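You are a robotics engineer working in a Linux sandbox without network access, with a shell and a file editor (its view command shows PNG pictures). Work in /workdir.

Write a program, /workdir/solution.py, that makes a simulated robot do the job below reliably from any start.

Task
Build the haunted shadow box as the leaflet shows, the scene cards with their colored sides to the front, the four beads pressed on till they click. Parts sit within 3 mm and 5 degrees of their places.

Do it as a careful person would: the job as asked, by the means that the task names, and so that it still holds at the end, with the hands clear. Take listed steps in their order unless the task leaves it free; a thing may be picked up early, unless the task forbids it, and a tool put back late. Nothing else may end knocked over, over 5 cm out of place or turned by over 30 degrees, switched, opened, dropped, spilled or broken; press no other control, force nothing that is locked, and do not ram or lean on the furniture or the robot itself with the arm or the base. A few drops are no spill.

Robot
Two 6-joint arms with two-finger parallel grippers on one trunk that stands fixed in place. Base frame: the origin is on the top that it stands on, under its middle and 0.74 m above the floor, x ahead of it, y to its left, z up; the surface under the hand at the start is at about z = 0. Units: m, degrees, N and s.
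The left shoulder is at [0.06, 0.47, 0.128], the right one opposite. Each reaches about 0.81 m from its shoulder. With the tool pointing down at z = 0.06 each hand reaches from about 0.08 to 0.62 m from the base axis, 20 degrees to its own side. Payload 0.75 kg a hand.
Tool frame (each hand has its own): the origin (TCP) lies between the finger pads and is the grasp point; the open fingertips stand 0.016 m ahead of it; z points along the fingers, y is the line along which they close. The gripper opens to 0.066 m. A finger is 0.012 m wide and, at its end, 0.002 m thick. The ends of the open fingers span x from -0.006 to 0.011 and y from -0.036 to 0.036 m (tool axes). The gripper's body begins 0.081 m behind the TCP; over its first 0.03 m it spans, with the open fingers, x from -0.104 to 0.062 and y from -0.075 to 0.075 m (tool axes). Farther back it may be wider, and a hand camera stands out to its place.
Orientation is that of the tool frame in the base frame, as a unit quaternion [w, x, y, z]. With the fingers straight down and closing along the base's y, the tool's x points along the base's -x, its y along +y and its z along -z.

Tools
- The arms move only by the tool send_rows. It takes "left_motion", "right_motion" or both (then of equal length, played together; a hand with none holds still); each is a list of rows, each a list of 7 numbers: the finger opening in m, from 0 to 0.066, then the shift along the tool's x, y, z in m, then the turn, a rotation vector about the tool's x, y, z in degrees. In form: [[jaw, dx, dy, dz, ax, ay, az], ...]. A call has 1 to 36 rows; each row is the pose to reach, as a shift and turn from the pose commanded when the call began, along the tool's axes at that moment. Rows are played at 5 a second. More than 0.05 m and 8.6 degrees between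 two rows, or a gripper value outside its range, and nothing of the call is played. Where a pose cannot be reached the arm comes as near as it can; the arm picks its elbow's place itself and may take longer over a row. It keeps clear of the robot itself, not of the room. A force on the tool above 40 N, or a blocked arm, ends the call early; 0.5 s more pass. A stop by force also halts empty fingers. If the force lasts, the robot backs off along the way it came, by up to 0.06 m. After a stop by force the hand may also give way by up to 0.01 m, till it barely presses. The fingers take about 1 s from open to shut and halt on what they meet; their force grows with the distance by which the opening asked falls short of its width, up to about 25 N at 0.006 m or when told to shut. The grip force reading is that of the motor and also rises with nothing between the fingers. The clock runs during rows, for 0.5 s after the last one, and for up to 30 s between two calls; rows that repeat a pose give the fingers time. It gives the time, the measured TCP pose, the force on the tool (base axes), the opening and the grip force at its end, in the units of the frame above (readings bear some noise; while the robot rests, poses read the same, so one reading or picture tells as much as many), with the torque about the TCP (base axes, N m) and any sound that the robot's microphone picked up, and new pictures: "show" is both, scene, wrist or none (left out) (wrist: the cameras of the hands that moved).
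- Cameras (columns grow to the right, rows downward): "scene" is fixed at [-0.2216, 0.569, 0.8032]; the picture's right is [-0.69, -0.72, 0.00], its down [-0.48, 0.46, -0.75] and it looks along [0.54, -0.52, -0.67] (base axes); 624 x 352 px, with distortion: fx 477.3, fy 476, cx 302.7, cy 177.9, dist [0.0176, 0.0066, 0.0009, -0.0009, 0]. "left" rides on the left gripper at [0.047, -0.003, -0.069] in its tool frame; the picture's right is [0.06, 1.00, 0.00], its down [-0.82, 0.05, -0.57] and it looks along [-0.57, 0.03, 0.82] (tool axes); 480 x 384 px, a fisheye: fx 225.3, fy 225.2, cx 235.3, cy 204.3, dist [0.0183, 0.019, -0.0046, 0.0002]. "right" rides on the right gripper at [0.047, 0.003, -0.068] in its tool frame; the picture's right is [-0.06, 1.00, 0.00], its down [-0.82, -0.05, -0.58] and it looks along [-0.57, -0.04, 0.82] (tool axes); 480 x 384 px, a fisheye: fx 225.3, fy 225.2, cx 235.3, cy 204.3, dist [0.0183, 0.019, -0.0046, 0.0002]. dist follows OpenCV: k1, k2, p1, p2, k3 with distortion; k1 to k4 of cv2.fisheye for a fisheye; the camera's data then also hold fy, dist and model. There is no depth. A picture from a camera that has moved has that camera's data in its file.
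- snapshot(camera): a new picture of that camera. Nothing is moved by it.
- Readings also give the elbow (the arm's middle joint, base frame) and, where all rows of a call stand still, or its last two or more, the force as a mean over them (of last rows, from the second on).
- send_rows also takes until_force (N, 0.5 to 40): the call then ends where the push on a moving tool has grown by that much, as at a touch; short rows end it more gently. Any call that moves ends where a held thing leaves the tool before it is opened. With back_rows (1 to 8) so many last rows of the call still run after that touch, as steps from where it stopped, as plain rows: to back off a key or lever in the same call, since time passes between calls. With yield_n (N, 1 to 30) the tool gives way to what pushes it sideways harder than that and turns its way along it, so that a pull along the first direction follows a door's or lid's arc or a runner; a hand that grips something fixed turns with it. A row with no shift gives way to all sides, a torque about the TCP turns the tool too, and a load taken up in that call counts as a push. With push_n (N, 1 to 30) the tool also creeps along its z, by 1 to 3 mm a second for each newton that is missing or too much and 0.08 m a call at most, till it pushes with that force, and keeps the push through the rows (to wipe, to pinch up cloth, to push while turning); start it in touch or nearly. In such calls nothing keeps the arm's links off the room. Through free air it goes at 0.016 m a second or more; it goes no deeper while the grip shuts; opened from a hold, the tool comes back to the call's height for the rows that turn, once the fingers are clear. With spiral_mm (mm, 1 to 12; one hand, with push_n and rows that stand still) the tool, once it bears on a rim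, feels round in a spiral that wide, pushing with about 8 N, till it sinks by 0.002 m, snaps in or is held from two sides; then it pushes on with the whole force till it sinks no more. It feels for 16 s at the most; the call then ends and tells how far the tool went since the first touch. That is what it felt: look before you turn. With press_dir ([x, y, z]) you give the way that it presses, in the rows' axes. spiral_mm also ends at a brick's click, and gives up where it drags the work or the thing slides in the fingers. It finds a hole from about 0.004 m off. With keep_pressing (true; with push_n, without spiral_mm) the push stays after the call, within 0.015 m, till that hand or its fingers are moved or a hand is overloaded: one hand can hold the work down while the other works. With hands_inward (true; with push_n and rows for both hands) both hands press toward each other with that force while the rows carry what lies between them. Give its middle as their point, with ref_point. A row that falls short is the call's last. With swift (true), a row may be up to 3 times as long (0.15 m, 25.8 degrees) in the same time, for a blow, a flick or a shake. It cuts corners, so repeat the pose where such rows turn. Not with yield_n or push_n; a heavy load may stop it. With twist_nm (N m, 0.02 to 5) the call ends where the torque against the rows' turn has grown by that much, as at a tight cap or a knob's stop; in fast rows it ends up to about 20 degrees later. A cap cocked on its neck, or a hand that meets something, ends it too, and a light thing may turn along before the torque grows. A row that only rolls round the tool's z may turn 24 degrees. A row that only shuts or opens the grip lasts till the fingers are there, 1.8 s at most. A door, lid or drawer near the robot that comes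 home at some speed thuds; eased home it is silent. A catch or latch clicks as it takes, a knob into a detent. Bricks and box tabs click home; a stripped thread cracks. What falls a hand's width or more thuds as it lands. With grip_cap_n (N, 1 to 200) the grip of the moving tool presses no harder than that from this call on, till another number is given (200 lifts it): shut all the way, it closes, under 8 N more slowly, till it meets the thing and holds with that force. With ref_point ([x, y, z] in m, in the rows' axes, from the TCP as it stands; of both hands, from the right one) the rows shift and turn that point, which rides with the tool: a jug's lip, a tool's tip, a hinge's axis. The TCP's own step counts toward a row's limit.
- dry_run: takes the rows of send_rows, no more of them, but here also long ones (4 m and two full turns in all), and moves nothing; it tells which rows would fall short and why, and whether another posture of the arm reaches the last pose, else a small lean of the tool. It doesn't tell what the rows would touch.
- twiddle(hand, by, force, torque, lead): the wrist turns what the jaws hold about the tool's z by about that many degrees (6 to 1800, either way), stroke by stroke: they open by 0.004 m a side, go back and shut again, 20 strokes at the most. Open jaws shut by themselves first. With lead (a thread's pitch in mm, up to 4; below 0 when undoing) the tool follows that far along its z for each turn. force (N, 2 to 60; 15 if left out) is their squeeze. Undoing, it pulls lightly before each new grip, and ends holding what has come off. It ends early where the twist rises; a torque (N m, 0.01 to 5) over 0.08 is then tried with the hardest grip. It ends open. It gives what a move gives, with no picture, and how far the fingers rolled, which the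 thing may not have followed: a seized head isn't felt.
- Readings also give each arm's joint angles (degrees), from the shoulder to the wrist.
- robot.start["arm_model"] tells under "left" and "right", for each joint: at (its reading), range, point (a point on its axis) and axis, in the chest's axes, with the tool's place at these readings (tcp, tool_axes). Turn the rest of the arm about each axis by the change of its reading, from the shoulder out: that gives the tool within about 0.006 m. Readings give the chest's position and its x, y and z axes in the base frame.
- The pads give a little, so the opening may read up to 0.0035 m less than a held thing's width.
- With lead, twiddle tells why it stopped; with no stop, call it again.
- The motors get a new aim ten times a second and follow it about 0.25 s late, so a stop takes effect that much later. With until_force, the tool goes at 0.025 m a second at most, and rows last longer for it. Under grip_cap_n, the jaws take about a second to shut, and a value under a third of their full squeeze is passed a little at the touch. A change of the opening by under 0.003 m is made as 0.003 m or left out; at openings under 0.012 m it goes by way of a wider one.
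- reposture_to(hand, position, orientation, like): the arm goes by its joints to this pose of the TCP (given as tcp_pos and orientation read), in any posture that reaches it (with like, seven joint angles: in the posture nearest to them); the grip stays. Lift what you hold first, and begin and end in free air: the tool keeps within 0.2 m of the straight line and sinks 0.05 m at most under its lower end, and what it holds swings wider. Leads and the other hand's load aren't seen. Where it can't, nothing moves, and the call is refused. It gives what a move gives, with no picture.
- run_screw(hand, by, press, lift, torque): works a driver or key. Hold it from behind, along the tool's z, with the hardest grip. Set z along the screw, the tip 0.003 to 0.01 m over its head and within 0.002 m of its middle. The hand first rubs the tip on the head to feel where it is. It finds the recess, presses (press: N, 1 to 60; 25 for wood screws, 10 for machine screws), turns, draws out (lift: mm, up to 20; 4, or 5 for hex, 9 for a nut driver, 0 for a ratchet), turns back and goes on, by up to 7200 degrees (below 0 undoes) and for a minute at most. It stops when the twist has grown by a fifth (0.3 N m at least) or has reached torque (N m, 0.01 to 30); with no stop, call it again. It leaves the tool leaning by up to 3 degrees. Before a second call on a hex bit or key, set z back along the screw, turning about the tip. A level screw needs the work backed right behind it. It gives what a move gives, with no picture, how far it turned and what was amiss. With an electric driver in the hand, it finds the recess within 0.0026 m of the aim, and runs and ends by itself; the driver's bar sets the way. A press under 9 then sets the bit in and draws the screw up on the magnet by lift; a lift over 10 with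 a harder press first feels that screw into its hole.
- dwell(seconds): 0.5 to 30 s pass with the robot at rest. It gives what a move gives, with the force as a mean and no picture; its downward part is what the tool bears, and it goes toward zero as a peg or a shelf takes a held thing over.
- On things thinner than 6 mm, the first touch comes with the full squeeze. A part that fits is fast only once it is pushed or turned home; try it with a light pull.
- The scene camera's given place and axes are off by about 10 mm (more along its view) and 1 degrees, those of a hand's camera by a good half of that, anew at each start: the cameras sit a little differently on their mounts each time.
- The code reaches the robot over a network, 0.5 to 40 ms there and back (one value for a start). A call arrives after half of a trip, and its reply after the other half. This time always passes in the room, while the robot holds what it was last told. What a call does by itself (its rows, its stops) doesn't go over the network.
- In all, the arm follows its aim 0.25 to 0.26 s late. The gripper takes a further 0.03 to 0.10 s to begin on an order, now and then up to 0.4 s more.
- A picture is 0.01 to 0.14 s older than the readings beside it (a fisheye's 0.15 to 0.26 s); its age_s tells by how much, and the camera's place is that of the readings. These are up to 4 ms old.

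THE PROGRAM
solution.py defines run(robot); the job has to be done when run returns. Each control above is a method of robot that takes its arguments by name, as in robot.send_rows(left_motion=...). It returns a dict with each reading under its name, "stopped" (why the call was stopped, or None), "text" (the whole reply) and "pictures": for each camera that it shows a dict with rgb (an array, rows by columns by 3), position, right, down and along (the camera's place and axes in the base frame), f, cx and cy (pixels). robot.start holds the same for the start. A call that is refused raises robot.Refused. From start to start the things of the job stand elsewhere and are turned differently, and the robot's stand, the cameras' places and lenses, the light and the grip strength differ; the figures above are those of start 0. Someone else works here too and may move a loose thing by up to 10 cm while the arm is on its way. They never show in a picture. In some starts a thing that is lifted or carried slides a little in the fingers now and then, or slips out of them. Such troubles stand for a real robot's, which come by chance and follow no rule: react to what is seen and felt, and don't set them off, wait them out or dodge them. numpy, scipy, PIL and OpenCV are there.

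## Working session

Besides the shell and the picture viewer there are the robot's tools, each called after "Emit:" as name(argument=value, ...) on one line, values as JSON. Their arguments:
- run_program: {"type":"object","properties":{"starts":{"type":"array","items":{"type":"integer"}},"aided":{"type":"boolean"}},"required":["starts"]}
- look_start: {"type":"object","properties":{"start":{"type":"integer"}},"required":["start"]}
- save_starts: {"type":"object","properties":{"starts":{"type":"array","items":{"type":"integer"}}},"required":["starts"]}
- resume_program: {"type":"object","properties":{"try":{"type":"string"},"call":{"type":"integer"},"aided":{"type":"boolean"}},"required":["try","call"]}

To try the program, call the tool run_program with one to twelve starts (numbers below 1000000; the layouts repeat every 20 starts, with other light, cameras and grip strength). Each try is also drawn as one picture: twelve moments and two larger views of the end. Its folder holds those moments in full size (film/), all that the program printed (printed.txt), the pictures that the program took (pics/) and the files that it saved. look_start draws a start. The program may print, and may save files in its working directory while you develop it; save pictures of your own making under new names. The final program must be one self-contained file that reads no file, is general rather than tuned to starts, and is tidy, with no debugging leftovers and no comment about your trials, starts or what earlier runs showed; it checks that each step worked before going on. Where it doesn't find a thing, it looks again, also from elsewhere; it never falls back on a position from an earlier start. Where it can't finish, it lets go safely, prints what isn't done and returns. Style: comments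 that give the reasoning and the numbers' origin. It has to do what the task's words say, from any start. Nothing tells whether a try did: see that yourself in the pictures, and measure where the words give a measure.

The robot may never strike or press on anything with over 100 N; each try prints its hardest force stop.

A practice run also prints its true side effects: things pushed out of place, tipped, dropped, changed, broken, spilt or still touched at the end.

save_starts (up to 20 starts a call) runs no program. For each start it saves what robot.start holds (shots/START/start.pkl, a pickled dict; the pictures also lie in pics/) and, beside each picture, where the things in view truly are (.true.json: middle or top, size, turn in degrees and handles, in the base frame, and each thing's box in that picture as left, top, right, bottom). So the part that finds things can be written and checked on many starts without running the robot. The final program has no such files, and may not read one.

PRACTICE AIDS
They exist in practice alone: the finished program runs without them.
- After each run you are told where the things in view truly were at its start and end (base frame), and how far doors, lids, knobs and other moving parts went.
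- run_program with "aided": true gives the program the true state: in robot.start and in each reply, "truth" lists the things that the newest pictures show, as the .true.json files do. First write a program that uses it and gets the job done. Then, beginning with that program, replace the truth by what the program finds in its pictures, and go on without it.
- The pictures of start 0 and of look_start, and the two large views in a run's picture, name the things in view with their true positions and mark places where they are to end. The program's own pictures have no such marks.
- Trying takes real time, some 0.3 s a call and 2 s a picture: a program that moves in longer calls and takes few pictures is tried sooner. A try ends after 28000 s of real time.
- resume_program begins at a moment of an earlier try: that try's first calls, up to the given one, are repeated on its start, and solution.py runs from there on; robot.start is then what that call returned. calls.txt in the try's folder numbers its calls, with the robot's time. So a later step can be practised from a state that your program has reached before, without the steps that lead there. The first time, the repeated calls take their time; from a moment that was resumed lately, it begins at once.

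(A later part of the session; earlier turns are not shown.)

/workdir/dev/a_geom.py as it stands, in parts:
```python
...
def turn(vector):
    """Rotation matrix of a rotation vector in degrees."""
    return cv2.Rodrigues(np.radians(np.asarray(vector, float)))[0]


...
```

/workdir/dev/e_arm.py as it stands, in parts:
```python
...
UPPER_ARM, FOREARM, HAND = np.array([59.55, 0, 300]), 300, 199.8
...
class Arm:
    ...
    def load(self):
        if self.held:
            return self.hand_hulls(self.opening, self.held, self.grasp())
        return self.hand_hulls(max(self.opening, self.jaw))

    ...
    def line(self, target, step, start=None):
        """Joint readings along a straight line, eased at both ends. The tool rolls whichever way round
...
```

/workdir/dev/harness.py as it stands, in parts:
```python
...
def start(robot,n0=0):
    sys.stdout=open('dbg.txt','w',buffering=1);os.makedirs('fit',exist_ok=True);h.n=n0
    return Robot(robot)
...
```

```bash
cd /workdir/dev; cat f_world.py g_plan.py
```

```text
from scipy.linalg import block_diag
from e_arm import *

PLANAR = [0, 1, 5]
# What the arm's model leaves unexplained from one picture to the next.
POSE_NOISE = np.array([0.25, 0.25, 0.25, 0.08, 0.08, 0.08])


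def planar(p):
    return pose(p[:3, 3] * [1, 1, 0], turn(np.degrees(np.arctan2(p[1, 0] - p[0, 1], p[0, 0] + p[1, 1])) * Z))


class Grip:
    """A way to hold a part: the pads meet at a point, along an axis that is turned about z from y; the
    fingers lean about that axis. tool is the tool's pose in the part's frame."""

    def __init__(self, point, heading, lean, width, cost=0.0, slack=14):
        rotation = turn(heading * Z) @ turn(-lean * Y) @ DOWN
        self.tool = pose(point - rotation @ PAD, rotation)
        self.width, self.jaw, self.cost = width, min(width + slack, OPEN), cost + (lean / 40) ** 2


def grips(points, headings, leans, width, cost=lambda point: 0.0, **more):
    return [Grip(np.array(point, float), heading, lean, width, cost(point), **more)
            for point in points for heading in headings for lean in leans]


class Part(Node):
    """seat is the part's place in the base's frame. It goes in from depth above that, its tip first, and is
    let go when it is drop short of it."""

    turns, tip, gates, drop = (0,), np.zeros(3), (22 * Z,), 0

    def __init__(self, name, shape, board, place, seat, seat_turn=0):
        super().__init__(name, pose(place), board, shape)
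        self.seat = pose(seat, turn(seat_turn * Z))


class Candle(Part):
    depth, drop, turns, gates = 10, 3, range(0, 360, 10), (12 * Z,)
    grips = grips([(0, 0, 20)], range(0, 360, 20), (-30, -24, -18, -12, -6, 0, 6, 12, 18, 24, 30), 36, slack=10)


class Wall(Part):
    # It comes in sideways between its posts, which leave 5 mm at each end.
    depth, tip, gates = TENON, -TENON * Z, (-30 * Y + 6 * Z, 30 * Y + 6 * Z)
    grips = grips([(x, 0, 88) for x in (-30, -10, 10, 30)], (0, 180), range(-60, 61, 15), 14, lambda p: (p[0] / 40) ** 2)


class Card(Part):
    # The fingers stay above the card behind; the grooves guide the last few millimetres.
    depth, drop = WALL_HEIGHT, 8
    grips = grips([(0, y, 100) for y in range(-45, 46, 15)], (-90, 90), range(-50, 51, 10), 3, lambda p: (p[1] / 45) ** 2, slack=11)


class Roof(Part):
    depth = PIN_TOP - POST_TOP
    grips = grips([(0, y, 15) for y in (-10, 0)], (-90, 90), range(-45, 46, 9), 20, lambda p: (p[1] / 15) ** 2)


class Bead(Part):
    depth, turns = PIN_TOP - POST_TOP - 4, range(0, 360, 20)
    grips = grips([(0, 0, 10)], turns, (-50, -40, -28, -15, 0, 15, 28, 40, 50), 15.6)


class Figure(Part):
    depth, tip = TENON, -TENON * Z

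    def __init__(self, name, *more):
        super().__init__(name, figure_shape(name), *more)
        outline = np.array(FIGURES[name][1])
        wide, height = outline[np.argmax(outline[:, 0] * (outline[:, 1] > 12))]
        self.grips = grips([(0, 0, 14)], (-90, 90), range(-45, 46, 15), 4)
        if name == "cat":
            wide, height = 9.6, 30
        # Under the roof's edge there is no room for a finger behind a figure: those are held by their edges.
        self.grips += grips([(0, 0, height)], (0, 180), range(-56, 57, 8), 2 * wide, lambda p: 2, slack=10)


class World:
    """Where everything is. One Kalman filter holds the flaws of both arms and the places of the three
    boards, since each picture ties one to the other; the parts hang on the boards or the hands."""

    def __init__(self, robot):
        self.left, self.right = self.arms = Arm(robot, "left"), Arm(robot, "right")
        self.left.other, self.right.other = self.right, self.left
        self.room = Hulls.join([room_hulls(), leaflet_hulls(470)])
        self.base = Node("base", pose((335, -40, 0)), None, base_shape())
        self.rack = Node("rack", pose((350, 230, 0)), None, board_shape(125, 125))
        self.tray = Node("tray", pose((340, -315, 0)), None, board_shape(125, 130))
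        self.boards = [self.base, self.rack, self.tray]
        self.doubt = variances(np.r_[FLAW_SPREAD, FLAW_SPREAD, [35, 30, 9] * 3])
        rack, tray, top = self.rack, self.tray, BOARD
        self.candles = [Candle("candle", candle_shape(), tray, (x, -102, top), (79, y, 9)) for x, y in ((25, 32), (93, -32))]
        self.walls = [Wall("wall", wall_shape(), rack, (x, 100, top), (0, y, top), angle)
                      for x, y, angle in ((-62, -80, 180), (62, 80, 0))]
        self.cards = [Card(colour + " card", card_shape(colour), rack, (x, -35, 5), (40 - 20 * k, 0, top))
                      for k, (colour, x) in enumerate(zip(CARD_COLOURS, (-46, 0, 92, -92, 46)))]
        self.roof = Roof("roof", roof_shape(), tray, (51, 34, top), (0, 0, POST_TOP))
        self.beads = [Bead("bead", bead_shape(), tray, (-98, 90 - 60 * k, top), (x, y, POST_TOP + 4)) for k, (x, y) in enumerate(POSTS)]
        self.figures = [Figure(name, tray, (-46.5, y, top), seat) for name, y, seat in (
            ("pumpkin", 99, (-85, 0, top)), ("ghost", -27, (-85, 52, top)), ("cat", 36, (-85, -52, top)),
            ("bat", -95, (0, 0, POST_TOP + 26)))]
        self.parts = self.candles + self.walls + self.cards + [self.roof] + self.beads + self.figures
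        self.scene = self.boards + self.parts + [node for arm in self.arms for node in (arm.tool, *arm.fingers)]

    def on(self, board):
        return [board] + [part for part in self.parts if part.parent is board]

    def slots(self, thing):
        """Where an arm's flaws or a board's place lie in the filter."""
        n = len(FLAW_MEAN)
        if thing in self.arms:
            return np.arange(n) + n * self.arms.index(thing)
        return np.arange(3) + 2 * n + 3 * self.boards.index(thing)

    def unsettle(self, board, shift, angle):
        i = self.slots(board)
        self.doubt[i, i] += np.array([shift, shift, angle]) ** 2

    def views(self, *arms):
        views = [arm.mask_fingers(arm.view()) for arm in arms]
        for view, arm in zip(views, arms):
            view.arm = arm
        return views

    def prepare(self, views, targets, loose):
        """A fit of the hands that took the views, of the boards, and of the loose parts (each with the six
        spreads by which it may be off)."""
        effects = np.zeros((6 * 5, len(self.doubt)))
        for k, arm in enumerate(self.arms):
            effects[6 * k:6 * k + 6, self.slots(arm)] = arm.flaw_effects()
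            arm.nudge, arm.tool.local = np.eye(4), arm.true_pose(arm.q)
        for k, board in enumerate(self.boards):
            effects[12 + 6 * k + np.array(PLANAR), self.slots(board)] = 1
        shared = effects @ self.doubt @ effects.T + variances(np.r_[POSE_NOISE, POSE_NOISE, np.zeros(18)])
        free = [arm.tool for arm in self.arms] + self.boards + list(loose)
        fit = Fit(views, targets, free, block_diag(shared, *(s if np.ndim(s) == 2 else variances(s) for s in loose.values())), self.scene)
        fit.effects, fit.shared = effects, shared
        return fit

    def commit(self, fit):
        """Pass what the fit has found on to the filter."""
        gain = self.doubt @ fit.effects.T @ np.linalg.inv(fit.shared)
        change = gain @ fit.drift()[:30]
        self.doubt -= gain @ (fit.shared - fit.covariance[:30, :30]) @ gain.T
        # A large step is true only to first order.
        self.doubt = (self.doubt + self.doubt.T) / 2 + np.diag((0.04 * change) ** 2 * (np.arange(len(change)) < 2 * len(FLAW_MEAN)))
        for arm in self.arms:
            arm.flaws = arm.flaws + change[self.slots(arm)]
            arm.nudge = inverse(arm.true_pose(arm.q)) @ arm.tool.local
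        for board in self.boards:
            board.local = planar(board.local)

    def best_start(self, fit, starts):
        """Run the fit from each of several states and keep the one that puts most points on edges."""
        results = []
        for state in starts:
            fit.restore(state)
            share, count = fit.run().support()
            results.append((share * count, fit.state()))
        fit.restore(max(results, key=lambda r: r[0])[1])
        return fit.run((2, 1.5))

    def seek_board(self, views, board, targets, loose):
        """Fit a board, with what stands on it, to a view, searching as widely as the filter is unsure."""
        fit, view = self.prepare(views, targets, loose), views[0]
        tool, before = view.arm.tool, fit.state()
        # The board's seeming error, in its own axes, is its own less the hand's.
        relative = inverse(board.local) @ tool.local
        seeming, i, k = np.zeros((6, 30)), 6 * fit.free.index(tool), 6 * fit.free.index(board)
        seeming[:, k:k + 6] = np.eye(6)
        seeming[:, i:i + 6] = -np.array([twist_of(relative @ twist(step) @ inverse(relative)) for step in 0.01 * np.eye(6)]).T / 0.01
        doubt = seeming @ fit.shared @ seeming.T
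        size = np.sqrt(np.trace(doubt[:3, :3]))
        if size < 1.5:
            return fit.run()
        own_share, starts = (fit.shared @ seeming.T @ np.linalg.inv(doubt))[k:k + 6], []
        for found in candidates([view], self.on(board), board, doubt, self.scene, count=6000 if size > 20 else 1500, keep=5):
            fit.restore(before)
            board.local = planar(board.local @ twist(own_share @ twist_of(inverse(board.local) @ found)))
            tool.local = board.local @ inverse(found) @ tool.local
            starts.append(fit.state())
        return self.best_start(fit, starts)

    def locate(self, views, board, more=(), loose={}):
        """The fit, if the views show the board where it was, or nudged, or moved."""
        saved = self.doubt.copy()
        for shift, angle in ((0, 0), (4, 2), (45, 10)):
            self.unsettle(board, shift, angle)
            fit = self.seek_board(views, board, self.on(board) + list(more), loose)
            share, count = fit.support(*self.on(board))
            if share > 0.62 and count > 60:
                self.commit(fit)
                return fit
            fit.restore(fit.prior)
        self.doubt = saved
        return None

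    def look(self, views, targets, loose={}):
        fit = self.prepare(views, targets, loose).run()
        self.commit(fit)
        return fit
from f_world import *

SAFE_GAP = 16  # a moving arm strays up to about 10 mm from its path
SAFE_HEIGHT = 165  # over the pins, wherever the base may have been moved to


def ease(t):
    t = np.clip(t, 0, 1)
    return t * t * (3 - 2 * t)


def back(tool, distance):
    return tool @ pose(-distance * Z)


def quick_joints(arm, tool, margin=3):
    """Joint readings good enough for planning, or None if the pose is out of reach."""
    if not within_limits(joints(arm.shoulder, tool), -12):
        return None
    q = arm.solve(tool, 2)
    return q if within_limits(q, margin) else None


class Planner:
    """Chooses grips, viewpoints and routes that the arms can reach and that keep clear of everything."""

    def __init__(self, world):
        self.world = world

    def obstacles(self, *without):
        loose = [n for n in self.world.boards + self.world.parts if n not in without and all(n is not a.held for a in self.world.arms)]
        return Hulls.join([self.world.room] + [n.shape.hulls.moved(n.world()) for n in loose])

    def strain(self, arm, tools, hand, obstacles):
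        """What it costs to take these tool poses in turn: infinite if one is out of reach or touches something."""
        qs = []
        for tool in tools:
            qs.append(quick_joints(arm, tool))
            if qs[-1] is None or abs(qs[-1][5] - qs[0][5]) > 90:
                return np.inf
        gap = min(arm.body(q, hand).gap(obstacles) for q in qs)
        if gap < 1.5:
            return np.inf
        room = np.minimum(np.array(qs) - JOINT_LOW, JOINT_HIGH - np.array(qs)).min(0)
        return (5 / gap) ** 2 + (6 / room.min()) ** 2 + (12 / room[2]) ** 2

    def way_out(self, part):
        """The poses through which a part leaves its place."""
        rise = 22 if isinstance(part, (Wall, Card, Figure)) else 15
        return [part.world(), pose(rise * Z) @ part.world()]

    def pick_strain(self, arm, part, grip):
        tool = part.world() @ grip.tool
        tools = [back(tool, 60), back(tool, 25)] + [p @ grip.tool for p in self.way_out(part)]
        return self.strain(arm, tools, arm.hand_hulls(grip.jaw), self.obstacles(part))

    def way_in(self, part, angle, gate):
        """The poses through which a part comes to its seat: a gate in free air, just over the rim, and home."""
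        seat = self.world.base.world() @ part.seat
        return [seat @ pose(lift, turn(angle * Z)) for lift in ((part.depth + 5) * Z + gate, (part.depth + 5) * Z, part.drop * Z)]

    def seating(self, arm, part, tool, jaw):
        """The best turn and gate for seating a part held with the tool at that pose in its frame, and the cost."""
        obstacles, hand, best = self.obstacles(part), arm.hand_hulls(jaw), (np.inf, None, None)
        for angle in part.turns:
            for gate in part.gates:
                way = self.way_in(part, angle, gate)
                cost = self.strain(arm, [p @ tool for p in way] + [back(way[-1] @ tool, 40)], hand, obstacles)
                if cost < best[0]:
                    gap = part.shape.hulls.moved(way[0]).gap(obstacles)
                    best = min(best, (cost + (5 / max(gap, 0.1)) ** 2, angle, gate), key=lambda b: b[0])
        return best

    def direct_grip(self, part, arms):
        """The best arm and grip to take a part and seat it without changing hands."""
        best, seatings = (np.inf, None, None), {}
        for grip in sorted(part.grips, key=lambda g: g.cost):
            for arm in arms:
                if grip.cost < best[0]:
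                    cost = grip.cost + self.pick_strain(arm, part, grip)
                    if cost < best[0]:
                        # Grips that differ only by a turn of a round part are seated alike.
                        key = (arm, round(grip.tool[2, 0], 3)) if len(part.turns) > 1 else (arm, grip)
                        if key not in seatings:
                            seatings[key] = self.seating(arm, part, grip.tool, grip.jaw)[0]
                        best = min(best, (cost + seatings[key], arm, grip), key=lambda b: b[0])
        return best

    def seatable(self, arm, part):
        """The grips with which an arm can seat a part, the best first."""
        costs = [(grip.cost + self.seating(arm, part, grip.tool, grip.jaw)[0], grip) for grip in part.grips]
        return sorted((c for c in costs if c[0] < np.inf), key=lambda c: c[0])

    def meeting(self, giver, part, tool, jaw, wanted):
        """Where the other hand can take over a part held with the tool at that pose in its frame, with one of
        the wanted grips: the cost, the part's pose and the grip."""
        taker, obstacles = giver.other, self.obstacles(part)
        giving = Hulls.join([giver.hand_hulls(jaw).moved(back(tool, d)) for d in (0, 40)])
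        for cost, grip in wanted:
            hand = taker.hand_hulls(grip.jaw)
            gap = min(hand.moved(back(grip.tool, d)).gap(giving) for d in (0, 25, 60))
            if gap < 6:
                continue
            # The two hands come from their own sides and from above; what is left free is a turn about y.
            towards = -tool[:3, 2] - grip.tool[:3, 2]
            apart = unit((tool[:3, 3] - HAND * tool[:3, 2] - grip.tool[:3, 3] + HAND * grip.tool[:3, 2]) * giver.side)
            across = unit(np.cross(apart, towards))
            upright = np.array([across, apart, np.cross(across, apart)])
            middle, best = (tool[:3, 3] + grip.tool[:3, 3]) / 2, (np.inf, None)
            for place in ((200, -60, 290), (200, 0, 290), (200, 60, 290), (270, -60, 290), (270, 0, 290), (270, 60, 290)):
                for lean in (0, 25, 50):
                    for sway in (0, -20, 20):
                        rotation = turn(-lean * Y) @ turn(sway * X) @ upright
                        at = pose(place - rotation @ middle, rotation)
                        strain = self.strain(giver, [at @ tool, back(at @ tool, 40)], giver.hand_hulls(jaw, part, tool), obstacles)
                        if strain < best[0]:
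                            held = Hulls.join([obstacles, giver.body(giver.solve(at @ tool, 2), giver.hand_hulls(jaw))])
                            strain += self.strain(taker, [back(at @ grip.tool, 70), at @ grip.tool], hand, held)
                            best = min(best, (strain, at), key=lambda b: b[0])
            if best[0] < np.inf:
                return cost + best[0], best[1], grip
        return np.inf, None, None

    def relay_grip(self, part):
        """The best arm and grip to take a part that the other hand will seat."""
        best = (np.inf, None, None)
        for arm in self.world.arms:
            picks = sorted(((g.cost + self.pick_strain(arm, part, g), g) for g in part.grips), key=lambda p: p[0])
            wanted = self.seatable(arm.other, part) if picks[0][0] < np.inf else []
            for cost, grip in picks:
                if wanted and cost + wanted[0][0] < best[0] - 1:
                    best = min(best, (cost + self.meeting(arm, part, grip.tool, grip.jaw, wanted[:12])[0], arm, grip), key=lambda b: b[0])
        return best

    def route(self, arm, goal, partner=True):
        """Joint readings, a row each, along an arc to the goal, or None. Turning back the shoulder lifts the
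        hand wherever it is, so the arcs differ in that; if none will do, they are bent at random."""
        hand, start, obstacles = arm.load(), arm.q, self.obstacles()
        if partner:
            obstacles = Hulls.join([obstacles, arm.other.body(arm.other.q, arm.other.load())])
        ends = [arm.body(q, hand) for q in (start, goal)]
        ends = [(body.corners[:-1].mean((0, 1)), body.gap(obstacles), body.corners[..., 2].min()) for body in ends]
        t, random, best = np.linspace(0, 1, 61)[:, None], np.random.default_rng(0), (-np.inf, None)
        for trial, lift in enumerate([0, 5, 10, 16, 23, 31, 40] + list(random.uniform(5, 35, 50))):
            delay, bump = min(lift / 70, 0.25), ease(t / 0.4) * ease((1 - t) / 0.4)
            path = start + (goal - start) * ease((t - delay) / (1 - 2 * delay))
            path += bump * lift * np.c_[0 * t, 0 * t - 1, 0 * t, 0 * t, np.cos(np.radians(path[:, 3])), 0 * t]
            if trial > 6:
                path += bump * random.normal(size=6) * [12, 8, 15, 15, 15, 25]
            path = np.clip(path, np.minimum(JOINT_LOW + 2, np.minimum(start, goal)), np.maximum(JOINT_HIGH - 2, np.maximum(start, goal)))
            path, spare = self.rows(arm, path), np.inf
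            for q in np.vstack([path, (np.vstack([start, path[:-1]]) + path) / 2])[random.permutation(2 * len(path))]:
                body = arm.body(q, hand)
                middle, lowest = body.corners[:-1].mean((0, 1)), body.corners[..., 2].min()
                aside = [norm((middle - end[0])[:2]) for end in ends]
                gap = min([SAFE_GAP] + [end[1] - 2.5 + 0.2 * max(d - 15, 0) for end, d in zip(ends, aside)])
                height = min([SAFE_HEIGHT] + [end[2] - 25 + 0.8 * d for end, d in zip(ends, aside)])
                spare = min(spare, body.gap(obstacles) - gap, max(lowest - height, -2))
                if spare <= best[0]:
                    break
            best = max(best, (spare, path), key=lambda b: b[0])
            if best[0] >= 0 or trial >= 6 and best[0] >= -2:
                break
        return best[1] if best[0] > -5 else None

    @staticmethod
    def rows(arm, path):
        """Space a path into rows of at most 32 mm and 6.5 degrees that start and end gently."""
        tools = np.array([links(arm.shoulder, q)[0] for q in path])
        shifts = np.linalg.norm(np.diff(tools[:, :3, 3], axis=0), axis=1)
        turns = np.degrees(Rotation.from_matrix(tools[:-1, :3, :3].transpose(0, 2, 1) @ tools[1:, :3, :3]).magnitude())
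        length = np.r_[0, np.cumsum(np.max([shifts / 32, turns / 6.5, np.abs(np.diff(path, axis=0)).max(1) / 9], 0) + 1e-6)]
        speed = np.r_[0.25, 0.6, np.ones(int(np.ceil(max(length[-1] - 1.7, 0)))), 0.6, 0.25]
        return np.array([np.interp(np.cumsum(speed) / speed.sum() * length[-1], length, column) for column in path.T]).T

    def vantage(self, arm, points, keep_clear=(), ranges=(130, 170, 220, 280), elevations=(15, 30, 45, 60), taken=()):
        """Joint readings from which an arm's camera sees most of the points, from near by and from another
        side than the eyes already taken; None if there are none."""
        middle, hand = points.mean(0), arm.hand_hulls(OPEN) if not arm.held else arm.load()
        obstacles = Hulls.join([self.obstacles(), *keep_clear])
        scene = [n for n in self.world.scene if arm.tool not in n.chain()]
        choices = []
        for heading in range(0, 360, 20):
            for elevation in elevations:
                way = turn(heading * Z) @ turn(-elevation * Y) @ X
                fresh = min([1] + [0.3 + norm(np.cross(way, unit(eye - middle))) for eye in taken])
                choices += [(fresh * 200 / (100 + distance), middle + distance * way) for distance in ranges]
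        best = (0, None)
        for worth, eye in sorted(choices, key=lambda c: -c[0]):
            if worth <= best[0]:
                break
            seen = None
            for roll in (0, 40, -40, 80, -80, 180):
                # The fingers fill the picture's lower half, so the points go 20 degrees above its middle.
                sight = unit(middle - eye)
                right = unit(np.cross(Z, sight))
                axes = np.array([right, np.cross(sight, right), sight]).T @ turn(roll * Z) @ turn(-20 * X)
                q = quick_joints(arm, pose(eye, axes) @ inverse(arm.camera.local), 6)
                if q is None:
                    continue
                seen = 1 - hidden(points, eye, scene).mean() if seen is None else seen
                value = worth * seen ** 2 - 0.0006 * np.abs(q - arm.q).max()
                if value > best[0] and arm.body(q, hand).gap(obstacles) > SAFE_GAP + 4:
                    best = (value, q)
        return best[1]
```

```bash
cd /workdir/dev; cat h_job.py t_plan.py t_ten.py t_sheet.py t_zoom.py
```

```text
from g_plan import *

# How far a part may sit from where it is thought to be: in its place, and in the fingers (tool axes).
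IN_PLACE = [1.0, 1.0, 0.2, 0.5, 1.0, 0.7]
IN_HAND = [1.2, 0.25, 1.2, 1.2, 2.0, 0.7]


class Setback(Exception):
    pass


class Job:
    def __init__(self, robot):
        self.world = World(robot)
        self.plan = Planner(self.world)

    def travel(self, arm, goal, jaw=None):
        if jaw is not None:
            arm.jaw = jaw
        if arm.adrift:
            arm.anchor_command()
        path = self.plan.route(arm, goal)
        if path is None and self.plan.route(arm, goal, partner=False) is not None:
            self.park(arm.other)
            path = self.plan.route(arm, goal)
        if path is None:
            raise Setback(f"no free route for the {arm.name} arm")
        arm.nudge = np.eye(4)
        if not arm.follow(path):
            raise Setback(f"the {arm.name} arm was stopped on its way")

    def park(self, arm):
        goal = np.array([-30 * arm.side, -35, 125, 0, 75, np.clip(arm.q[5], -60, 60)])
        if np.abs(goal - arm.q)[:5].max() > 5:
            self.travel(arm, goal)

    def make_room(self, arm, qs, hand):
        """Park the other arm if it is in the way of these postures."""
        other = arm.other.body(arm.other.q, arm.other.load())
        if min(arm.body(q, hand).gap(other) for q in qs) < SAFE_GAP:
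            self.park(arm.other)

    def survey(self):
        w = self.world
        for arm in w.arms:
            arm.anchor_command()
            arm.find_camera()
        for arm, place, heading, lean, boards in (
                (w.left, (340, 230, 270), 0, 10, [w.rack]), (w.right, (330, -300, 260), 0, 5, [w.tray]),
                (w.right, (330, -300, 190), 60, 0, [w.tray]), (w.right, (320, -120, 230), 70, 10, [w.base]),
                (w.left, (320, 200, 220), -80, 0, [w.rack]), (w.left, (320, 30, 240), -40, 25, [w.base]),
                (w.left, (250, 130, 210), -120, 0, [w.base, w.rack]), (w.right, (250, -200, 200), -40, 0, [w.base, w.tray])):
            outward = turn(lean * unit(np.cross(place - arm.shoulder, Z)))
            goal = arm.solve(arm.leaning(pose(place, outward @ turn(heading * Z) @ DOWN)))
            self.make_room(arm, [goal], arm.hand_hulls(OPEN))
            self.travel(arm, goal, OPEN)
            views = w.views(arm)
            for board in boards:
                if not w.locate(views, board):
                    print("not found", board.name)
        w.room = Hulls.join([room_hulls(), leaflet_hulls(min(w.rack.local[0, 3] + 155, w.tray.local[0, 3] + 170))])

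    def close_on(self, arm, part, grip):
        """From in front of a part, go in and shut the fingers on it."""
        tool = part.world() @ grip.tool
        arm.move(back(tool, 25), step=12, jaw=grip.jaw, rest=2)
        arm.settle(back(tool, 25), within=1.0)
        arm.move(tool, step=7)
        arm.settle(tool, PAD, within=0.9, tries=3)
        arm.set_jaw(0)
        print("grip", part.name, arm.opening, grip.width, arm.reply[arm.name + "_gripper_force"])
        if not -2.6 < arm.opening - grip.width < 1.5 or arm.opening < 0.8:
            raise Setback(f"the fingers missed the {part.name}")
        # The fingers centre the part and turn it square to their pads.
        slide = twist_of(inverse(pose(PAD)) @ inverse(arm.here()) @ tool @ pose(PAD)) * [1, 0, 1, 0.5, 1, 0]
        arm.pinch.local = pose(PAD) @ twist(slide)
        part.parent, part.local = arm.pinch, inverse(grip.tool @ pose(PAD))
        arm.held, arm.grip, arm.hold_doubt = part, grip, variances(IN_HAND)

    def stand_off(self, arm, tool):
        """Joint readings in front of a grip from which the open hand sees the part."""
        obstacles, hand = self.plan.obstacles(), arm.hand_hulls(OPEN)
        for distance in (60, 75, 90, 110):
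            q = quick_joints(arm, back(tool, distance), 0)
            if q is not None and arm.body(q, hand).gap(obstacles) > 12:
                return q
        return arm.solve(back(tool, 60))

    def pick(self, arm, part, grip):
        w, tool = self.world, part.world() @ grip.tool
        goal = self.stand_off(arm, tool)
        self.make_room(arm, [goal, arm.solve(tool)], arm.hand_hulls(OPEN))
        self.travel(arm, goal, OPEN)
        fit = w.locate(w.views(arm), part.parent, loose={part: IN_PLACE})
        if not fit:
            raise Setback(f"the {part.name} is not where it was")
        way = self.plan.way_out(part)
        self.close_on(arm, part, grip)
        arm.move(way[1] @ inverse(way[0]) @ arm.here(), step=5, free=False)

    def hand_over(self, giver, part):
        w, taker = self.world, giver.other
        _, at, grip = self.plan.meeting(giver, part, giver.grasp(), giver.grip.jaw, self.plan.seatable(taker, part))
        if grip is None:
            raise Setback(f"the {part.name} cannot change hands")
        goal = giver.solve(at @ giver.grasp())
        self.make_room(giver, [goal], giver.load())
        self.travel(giver, goal)
        self.travel(taker, taker.solve(back(part.world() @ grip.tool, 70)), OPEN)
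        w.look(w.views(taker, giver), [part] + w.on(w.base), {giver.pinch: giver.hold_doubt})
        self.close_on(taker, part, grip)
        giver.held = None
        giver.set_jaw(giver.grip.jaw + 6)
        giver.move(back(giver.here(), 50), step=12)

    def fetch(self, part):
        _, arm, grip = self.plan.direct_grip(part, self.world.arms)
        relay = grip is None
        if relay:
            _, arm, grip = self.plan.relay_grip(part)
        if grip is None:
            raise Setback(f"there is no way to take the {part.name}")
        self.pick(arm, part, grip)
        if relay:
            self.hand_over(arm, part)
        return arm.other if relay else arm

    def check_hold(self, arm, viewers):
        w, part = self.world, arm.held
        doubt = arm.hold_doubt + variances(np.array(IN_HAND) / 3)
        fit = w.locate(w.views(*viewers), w.base, [part], {arm.pinch: doubt})
        if not fit:
            raise Setback("the base is not where it was")
        arm.hold_doubt = fit.covariance[-6:, -6:]
        return fit

    def bring(self, arm):
        """Carry the held part to just over its seat, with the other hand's camera watching."""
        w, part, watcher = self.world, arm.held, arm.other
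        _, angle, gate = self.plan.seating(arm, part, arm.grasp(), arm.grip.jaw)
        if gate is None:
            raise Setback(f"the {part.name} cannot be seated as it is held")
        way = lambda k: self.plan.way_in(part, angle, gate)[k]
        qs = [arm.solve(way(k) @ arm.grasp()) for k in range(3)] + [arm.solve(back(way(2) @ arm.grasp(), 45))]
        bodies = [arm.body(q, arm.load()) for q in qs]
        saved, arm.tool.local = arm.here(), way(1) @ arm.grasp()
        low = part.shape.at[part.shape.at[:, 2] < part.tip[2] + 14]
        goal = self.plan.vantage(watcher, apply(way(1), part.tip + (low - part.tip) * 1.1 - 3 * Z)[::max(1, len(low) // 30)], bodies)
        arm.tool.local = saved
        self.make_room(arm, qs, arm.load())
        self.travel(arm, qs[0])
        viewers = [arm]
        if goal is not None:
            self.travel(watcher, goal, OPEN)
            viewers = [watcher, arm]
        self.check_hold(arm, viewers)
        arm.settle(way(0) @ arm.grasp(), apply(inverse(arm.grasp()), part.tip), within=1.2, tries=3)
        arm.move(way(1) @ arm.grasp(), step=5)
        self.check_hold(arm, viewers)
        return angle, viewers

    def offset(self, part, angle=0):
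        """Where the part's tip is from where it belongs, and how the part is turned, in the seat's axes."""
        seat = self.world.base.world() @ part.seat @ pose(part.tip, turn(angle * Z))
        return twist_of(inverse(seat) @ part.world() @ pose(part.tip))

    def aim(self, arm, angle, shift, tilt=(0, 0, 0)):
        """The tool's pose that puts the held part's tip at a shift from where it belongs."""
        part = arm.held
        seat = self.world.base.world() @ part.seat @ pose(rotation=turn(angle * Z))
        return seat @ pose(part.tip + shift, turn(tilt)) @ pose(-part.tip) @ arm.grasp()

    def release(self, arm):
        part = arm.held
        arm.set_jaw(arm.grip.jaw)
        arm.held, part.parent = None, self.world.base
        arm.move(back(arm.here(), 45), step=9)
import pickle,time,sys,json,glob
from g_plan import *
np.set_printoptions(precision=1,suppress=True,linewidth=200)
class Fake: pass
def world(s):
    r=Fake();r.start=pickle.load(open(f'../shots/{s}/start.pkl','rb'));w=World(r)
    for a in w.arms:
        p=r.start['pictures'][a.name];a.camera.local=inverse(links(a.shoulder,a.q)[0])@pose(1000*np.array(p['position']),Rotation.from_matrix(np.array([p['right'],p['down'],p['along']],float).T).as_matrix())
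    T=json.load(open(glob.glob(f'../shots/{s}/**/*scene.true.json',recursive=True)[0]))['things']
    g=lambda n:[pose([t['centre'][0]*1000,t['centre'][1]*1000,0],turn(Z*(t['yaw']+90))) for t in T if n in t['name']][0]
    w.base.local=g('base');w.rack.local=g('purple')@pose((0,35,0));w.tray.local=g('roof')@pose((-51,-34,0))
    w.room=Hulls.join([room_hulls(),leaflet_hulls(w.rack.local[0,3]+150)])
    return w
def show(g):
    if g is None: return None
    R=g.tool[:3,:3];return f'pad{apply(g.tool,PAD)} z{R[:,2]*10} x{R[:,0]*10}'
if __name__=='__main__':
  for s in eval(sys.argv[1]):
    w=world(s);P=Planner(w);print('start',s,twist_of(w.base.local)[[0,1,5]])
    for part in w.parts:
        t=time.time();c,arm,g=P.direct_grip(part,w.arms);how='direct'
        if c==np.inf: c,arm,g=P.relay_grip(part);how='relay'
        if len(sys.argv)>2 or c>5 : print(f'  {part.name:12s} {how} {c:5.1f}',arm and arm.name,show(g),f'{time.time()-t:.1f}s')
        part.parent,part.local=w.base,part.seat.copy()
import pickle,lib,cv2,devv,c_parts
from f_world import *
L=pickle.load(open('../runs/010_start0/log.pkl','rb'))
def mk(i):
    p=L[i];cam=Node('cam',p['cam'].copy());v=View(p,cam);k=0 if p['hand']=='left' else 1
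    fs=[m for n,m in p['poses'] if n=='finger'][2*k:2*k+2]
    for f,s in zip(fs,(-1,1)): v.cover(apply(f,FINGER*[1,s,1]),2)
    return v
g=dict(tx=30,ty=7,tz=13,wx=50,wy=7,gw=1.8)
def shape(g):
    s=Shape();s.block((-g['tx'],-g['ty'],-g['tz']),(g['tx'],g['ty'],0.0),'any',2.5)
    s.rows=[r for r in s.rows if r[2]<-.1]
    s.block((-g['wx'],-g['wy'],0),(g['wx'],g['wy'],110),'orange',4)
    for x in range(-40,41,20):
        for k in (-1,1): s.edge((x+g['gw']*k,-g['wy'],5),(x+g['gw']*k,-g['wy'],95),-Y,-k*X,'orange',8,dark=1)
    return s.done()
ws=[];fits=[]
for i in (23,24,25):
    v=mk(i);w=Node('wall',[m for n,m in L[i]['poses'] if n=='wall'][0].copy(),None,shape(g));ws.append(w)
    cov=variances([5,5,5,3,3,3]);f=Fit([v],[w],[w],cov,[w]);w.local=candidates([v],[w],w,cov,[w])[0];f.run();print(f.support(),f.drift());fits.append(f)
def build(g):
    s=shape(g)
    for w in ws:w.shape=s
devv.ba(fits,build,g,['tx','ty','tz','wy','gw'])
cv2.imwrite('/workdir/v/a.png',np.hstack([devv.draw(f,f.views[0],3)[::-1,::-1][:900,200:950] for f in fits])[:,:,::-1])
import sys,pickle,lib,numpy as np,cv2
L=pickle.load(open(sys.argv[1]+'/log.pkl','rb'));idx=eval(sys.argv[2]);cols=int(sys.argv[3]);sc=float(sys.argv[4]) if len(sys.argv)>4 else 1
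ims=[]
for i in idx:
    im=np.ascontiguousarray(L[i]['rgb'][::-1,::-1]);im=cv2.resize(im,None,fx=sc,fy=sc,interpolation=cv2.INTER_CUBIC);cv2.putText(im,f"{i} {L[i]['hand']}",(5,20),0,.6,(255,255,0),2);ims.append(im)
while len(ims)%cols: ims.append(ims[0]*0)
cv2.imwrite('/workdir/v/a.png',np.vstack([np.hstack(ims[i:i+cols]) for i in range(0,len(ims),cols)])[:,:,::-1]);print(len(L))
import sys,pickle,numpy as np,cv2
L=pickle.load(open(sys.argv[1]+'/log.pkl','rb'));items=eval(sys.argv[2]);cols=int(sys.argv[3])
ims=[]
for i,x,y,r in items:
    im=np.ascontiguousarray(L[i]['rgb'][::-1,::-1]);s=300/r
    im=cv2.warpAffine(im,np.array([[s,0,300-s*x],[0,s,300-s*y]]),(600,600),flags=cv2.INTER_CUBIC);im=np.clip((im/255.)**.8*290,0,255).astype(np.uint8);cv2.putText(im,f"{i} {L[i]['hand']}",(5,20),0,.6,(255,255,0),2);ims.append(im)
while len(ims)%cols: ims.append(ims[0]*0)
cv2.imwrite('/workdir/v/a.png',np.vstack([np.hstack(ims[i:i+cols]) for i in range(0,len(ims),cols)])[:,:,::-1])
```

```bash
cd /workdir; ls runs; for s in 1 2 5; do echo == $s; grep -n "send_rows:" runs/012_start$s/dbg.txt | cut -c1-700; tail -12 runs/012_start$s/dbg.txt | cut -c1-200; done; ls runs/012_start1 runs/012_start1/film
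```

```text
002_start2
003_start0
004_start0
005_start0
006_start0
006_start5
007_start0
008_start0
008_start2
008_start7
008_start9
009_start0
009_start3
010_start0
010_start3
011_start0
012_start1
012_start2
012_start4
012_start5
== 1
201:  [128] send_rows: stopped in row 10 (right hand): the arm was blocked; the commanded pose is now the measured one | right joints allow a turn about the tool's z of: [250.0, -100.0] the right upper arm leant on something, up to 33 N stops so far: 1 stopped in row 10 (right hand): the arm was blocked; the commanded pose is now the measured one 
    try: job(robot)
         ~~~^^^^^^^
  File "solution.py", line 13, in job
    arm=J.fetch(part);angle,viewers=J.bring(arm);tip=apply(inverse(arm.grasp()),part.tip)
                                    ~~~~~~~^^^^^
  File "/workdir/dev/h_job.py", line 154, in bring
    self.travel(watcher, goal, OPEN)
    ~~~~~~~~~~~^^^^^^^^^^^^^^^^^^^^^
  File "/workdir/dev/h_job.py", line 30, in travel
    raise Setback(f"the {arm.name} arm was stopped on its way")
h_job.Setback: the right arm was stopped on its way
calls 128 pics 45 time 195.6 cpu 14.318530127
== 2
303:  [191] send_rows: stopped in row 7 (right hand): the arm was blocked (upper arm on something outside); the commanded pose is now the measured one | right joints allow a turn about the tool's z of: [110.0, -230.0] the right upper arm leant on something, up to 20 N stops so far: 1 stopped in row 7 (right hand): the arm was blocked (upper arm on something outside); the commanded pose is now the measured one 
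    try: job(robot)
         ~~~^^^^^^^
  File "solution.py", line 13, in job
    arm=J.fetch(part);angle,viewers=J.bring(arm);tip=apply(inverse(arm.grasp()),part.tip)
                                    ~~~~~~~^^^^^
  File "/workdir/dev/h_job.py", line 154, in bring
    self.travel(watcher, goal, OPEN)
    ~~~~~~~~~~~^^^^^^^^^^^^^^^^^^^^^
  File "/workdir/dev/h_job.py", line 30, in travel
    raise Setback(f"the {arm.name} arm was stopped on its way")
h_job.Setback: the right arm was stopped on its way
calls 191 pics 65 time 289.1 cpu 18.93160562
== 5
371:  [260] send_rows: stopped in row 10 (right hand): the arm was blocked (upper arm on something outside); the commanded pose is now the measured one | right joints allow a turn about the tool's z of: [100.0, -240.0] the right upper arm leant on something, up to 37 N hardest press of base, trunk or arm so far: 32 N stops so far: 1 stopped in row 10 (right hand): the arm was blocked (upper arm on something outside); the commanded pose is now the measured one 
    try: job(robot)
         ~~~^^^^^^^
  File "solution.py", line 13, in job
    arm=J.fetch(part);angle,viewers=J.bring(arm);tip=apply(inverse(arm.grasp()),part.tip)
                                    ~~~~~~~^^^^^
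  File "/workdir/dev/h_job.py", line 154, in bring
    self.travel(watcher, goal, OPEN)
    ~~~~~~~~~~~^^^^^^^^^^^^^^^^^^^^^
  File "/workdir/dev/h_job.py", line 30, in travel
    raise Setback(f"the {arm.name} arm was stopped on its way")
h_job.Setback: the right arm was stopped on its way
calls 260 pics 85 time 369.6 cpu 23.433766127
runs/012_start1:
calls.txt
dbg.txt
film
film.png
fit
log.pkl
moves.pkl
pics
printed.txt
solution.py

runs/012_start1/film:
00_0s.png
01_12s.png
02_26s.png
03_55s.png
04_66s.png
05_82s.png
06_95s.png
07_113s.png
08_129s.png
09_156s.png
10_176s.png
11_196s.png
```

View /workdir/start0/pics/000_scene.png

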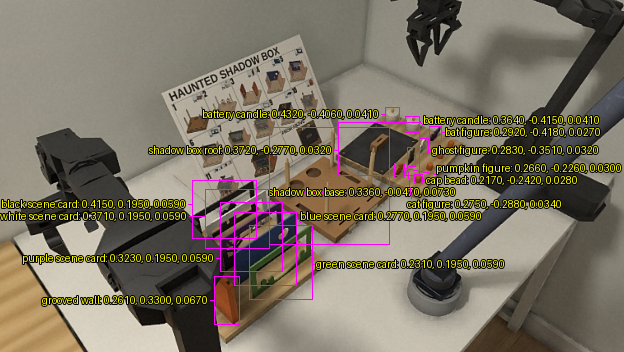

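View /workdir/runs/012_start1/film.png

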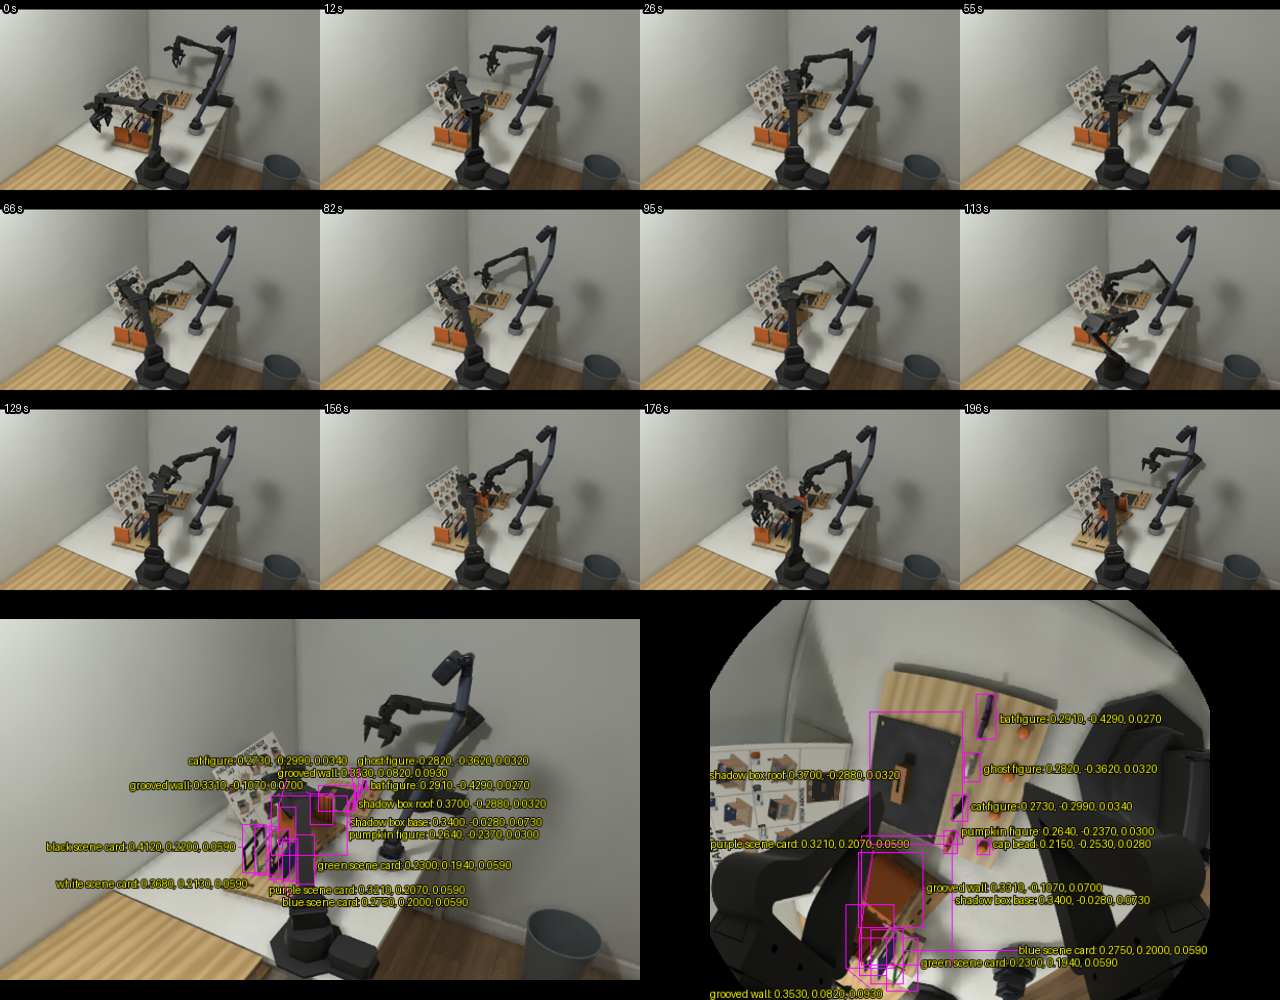

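```bash
cd /workdir/dev; cat > t_a.py <<'E'
import pickle
from e_arm import *
np.set_printoptions(precision=1,suppress=True,linewidth=200)
for s in (1,2,5):
    M=pickle.load(open(f'../runs/012_start{s}/moves.pkl','rb'))
    m=M[-1];q=m['q'];print(s,m['q0'],m['goal'],q)
    r1=turn(q[0]*Z)@turn(q[1]*Y);print(' elbow',np.array([60,-470,128])+r1@UPPER_ARM, 'corner',np.array([60,-470,128])+r1@(300*Z))
E
python t_a.py; tail -3 ../runs/012_start1/calls.txt | cut -c1-300
```

```text
1 [ 30.2 -34.7 125.    0.   74.9 -60.1] [  78.8   13.2  119.2  -95.2   34.1 -150.9] [ 34.2 -42.4 123.9 -15.3  83.1 -76.5]
 elbow [ -70.9 -559.   389.7] corner [-107.3 -583.7  349.5]
2 [ 29.9 -35.  125.    0.1  74.9  59.8] [ 87.4  -0.7 124.  -84.6  48.6  66.6] [ 35.  -46.1 124.9  -8.2  86.6  60.6]
 elbow [ -83.1 -570.3  379. ] corner [-116.9 -594.   336.1]
5 [ 89.   -1.2 124.4 -79.   51.6  67.5] [ 83.3  -5.8 115.9 -50.   46.8 125.1] [ 88.8 -32.  124.1 -78.8  57.6  68.4]
 elbow [  57.7 -578.4  414. ] corner [  56.6 -628.9  382.5]
126 187.0 s send_rows
127 193.1 s send_rows
128 195.6 s send_rows
```

```bash
cd /workdir/dev; cat > t_a.py <<'E'
import pickle,cv2,numpy as np
ims=[]
for s in range(20):
    S=pickle.load(open(f'../shots/{s}/start.pkl','rb'));p=S['pictures']['scene']
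    im=np.ascontiguousarray(p['rgb']).copy()
    R=np.array([p['right'],p['down'],p['along']]);c=np.array(p['position'])
    def px(P):
        q=R@(np.array(P)-c);return (int(p['cx']+p['f']*q[0]/q[2]),int(p['cy']+p['f']*q[1]/q[2]))
    for y,col in ((-.55,(0,255,0)),(-.6,(255,0,0)),(-.65,(0,0,255))): cv2.line(im,px((0,y,0)),px((.8,y,0)),col,1)
    ims.append(cv2.resize(im[:200,250:],None,fx=1,fy=1))
cv2.imwrite('../v/a.png',np.vstack([np.hstack(ims[i:i+4]) for i in range(0,20,4)])[:,:,::-1])
E
python t_a.py
```

```text
(no output)
```

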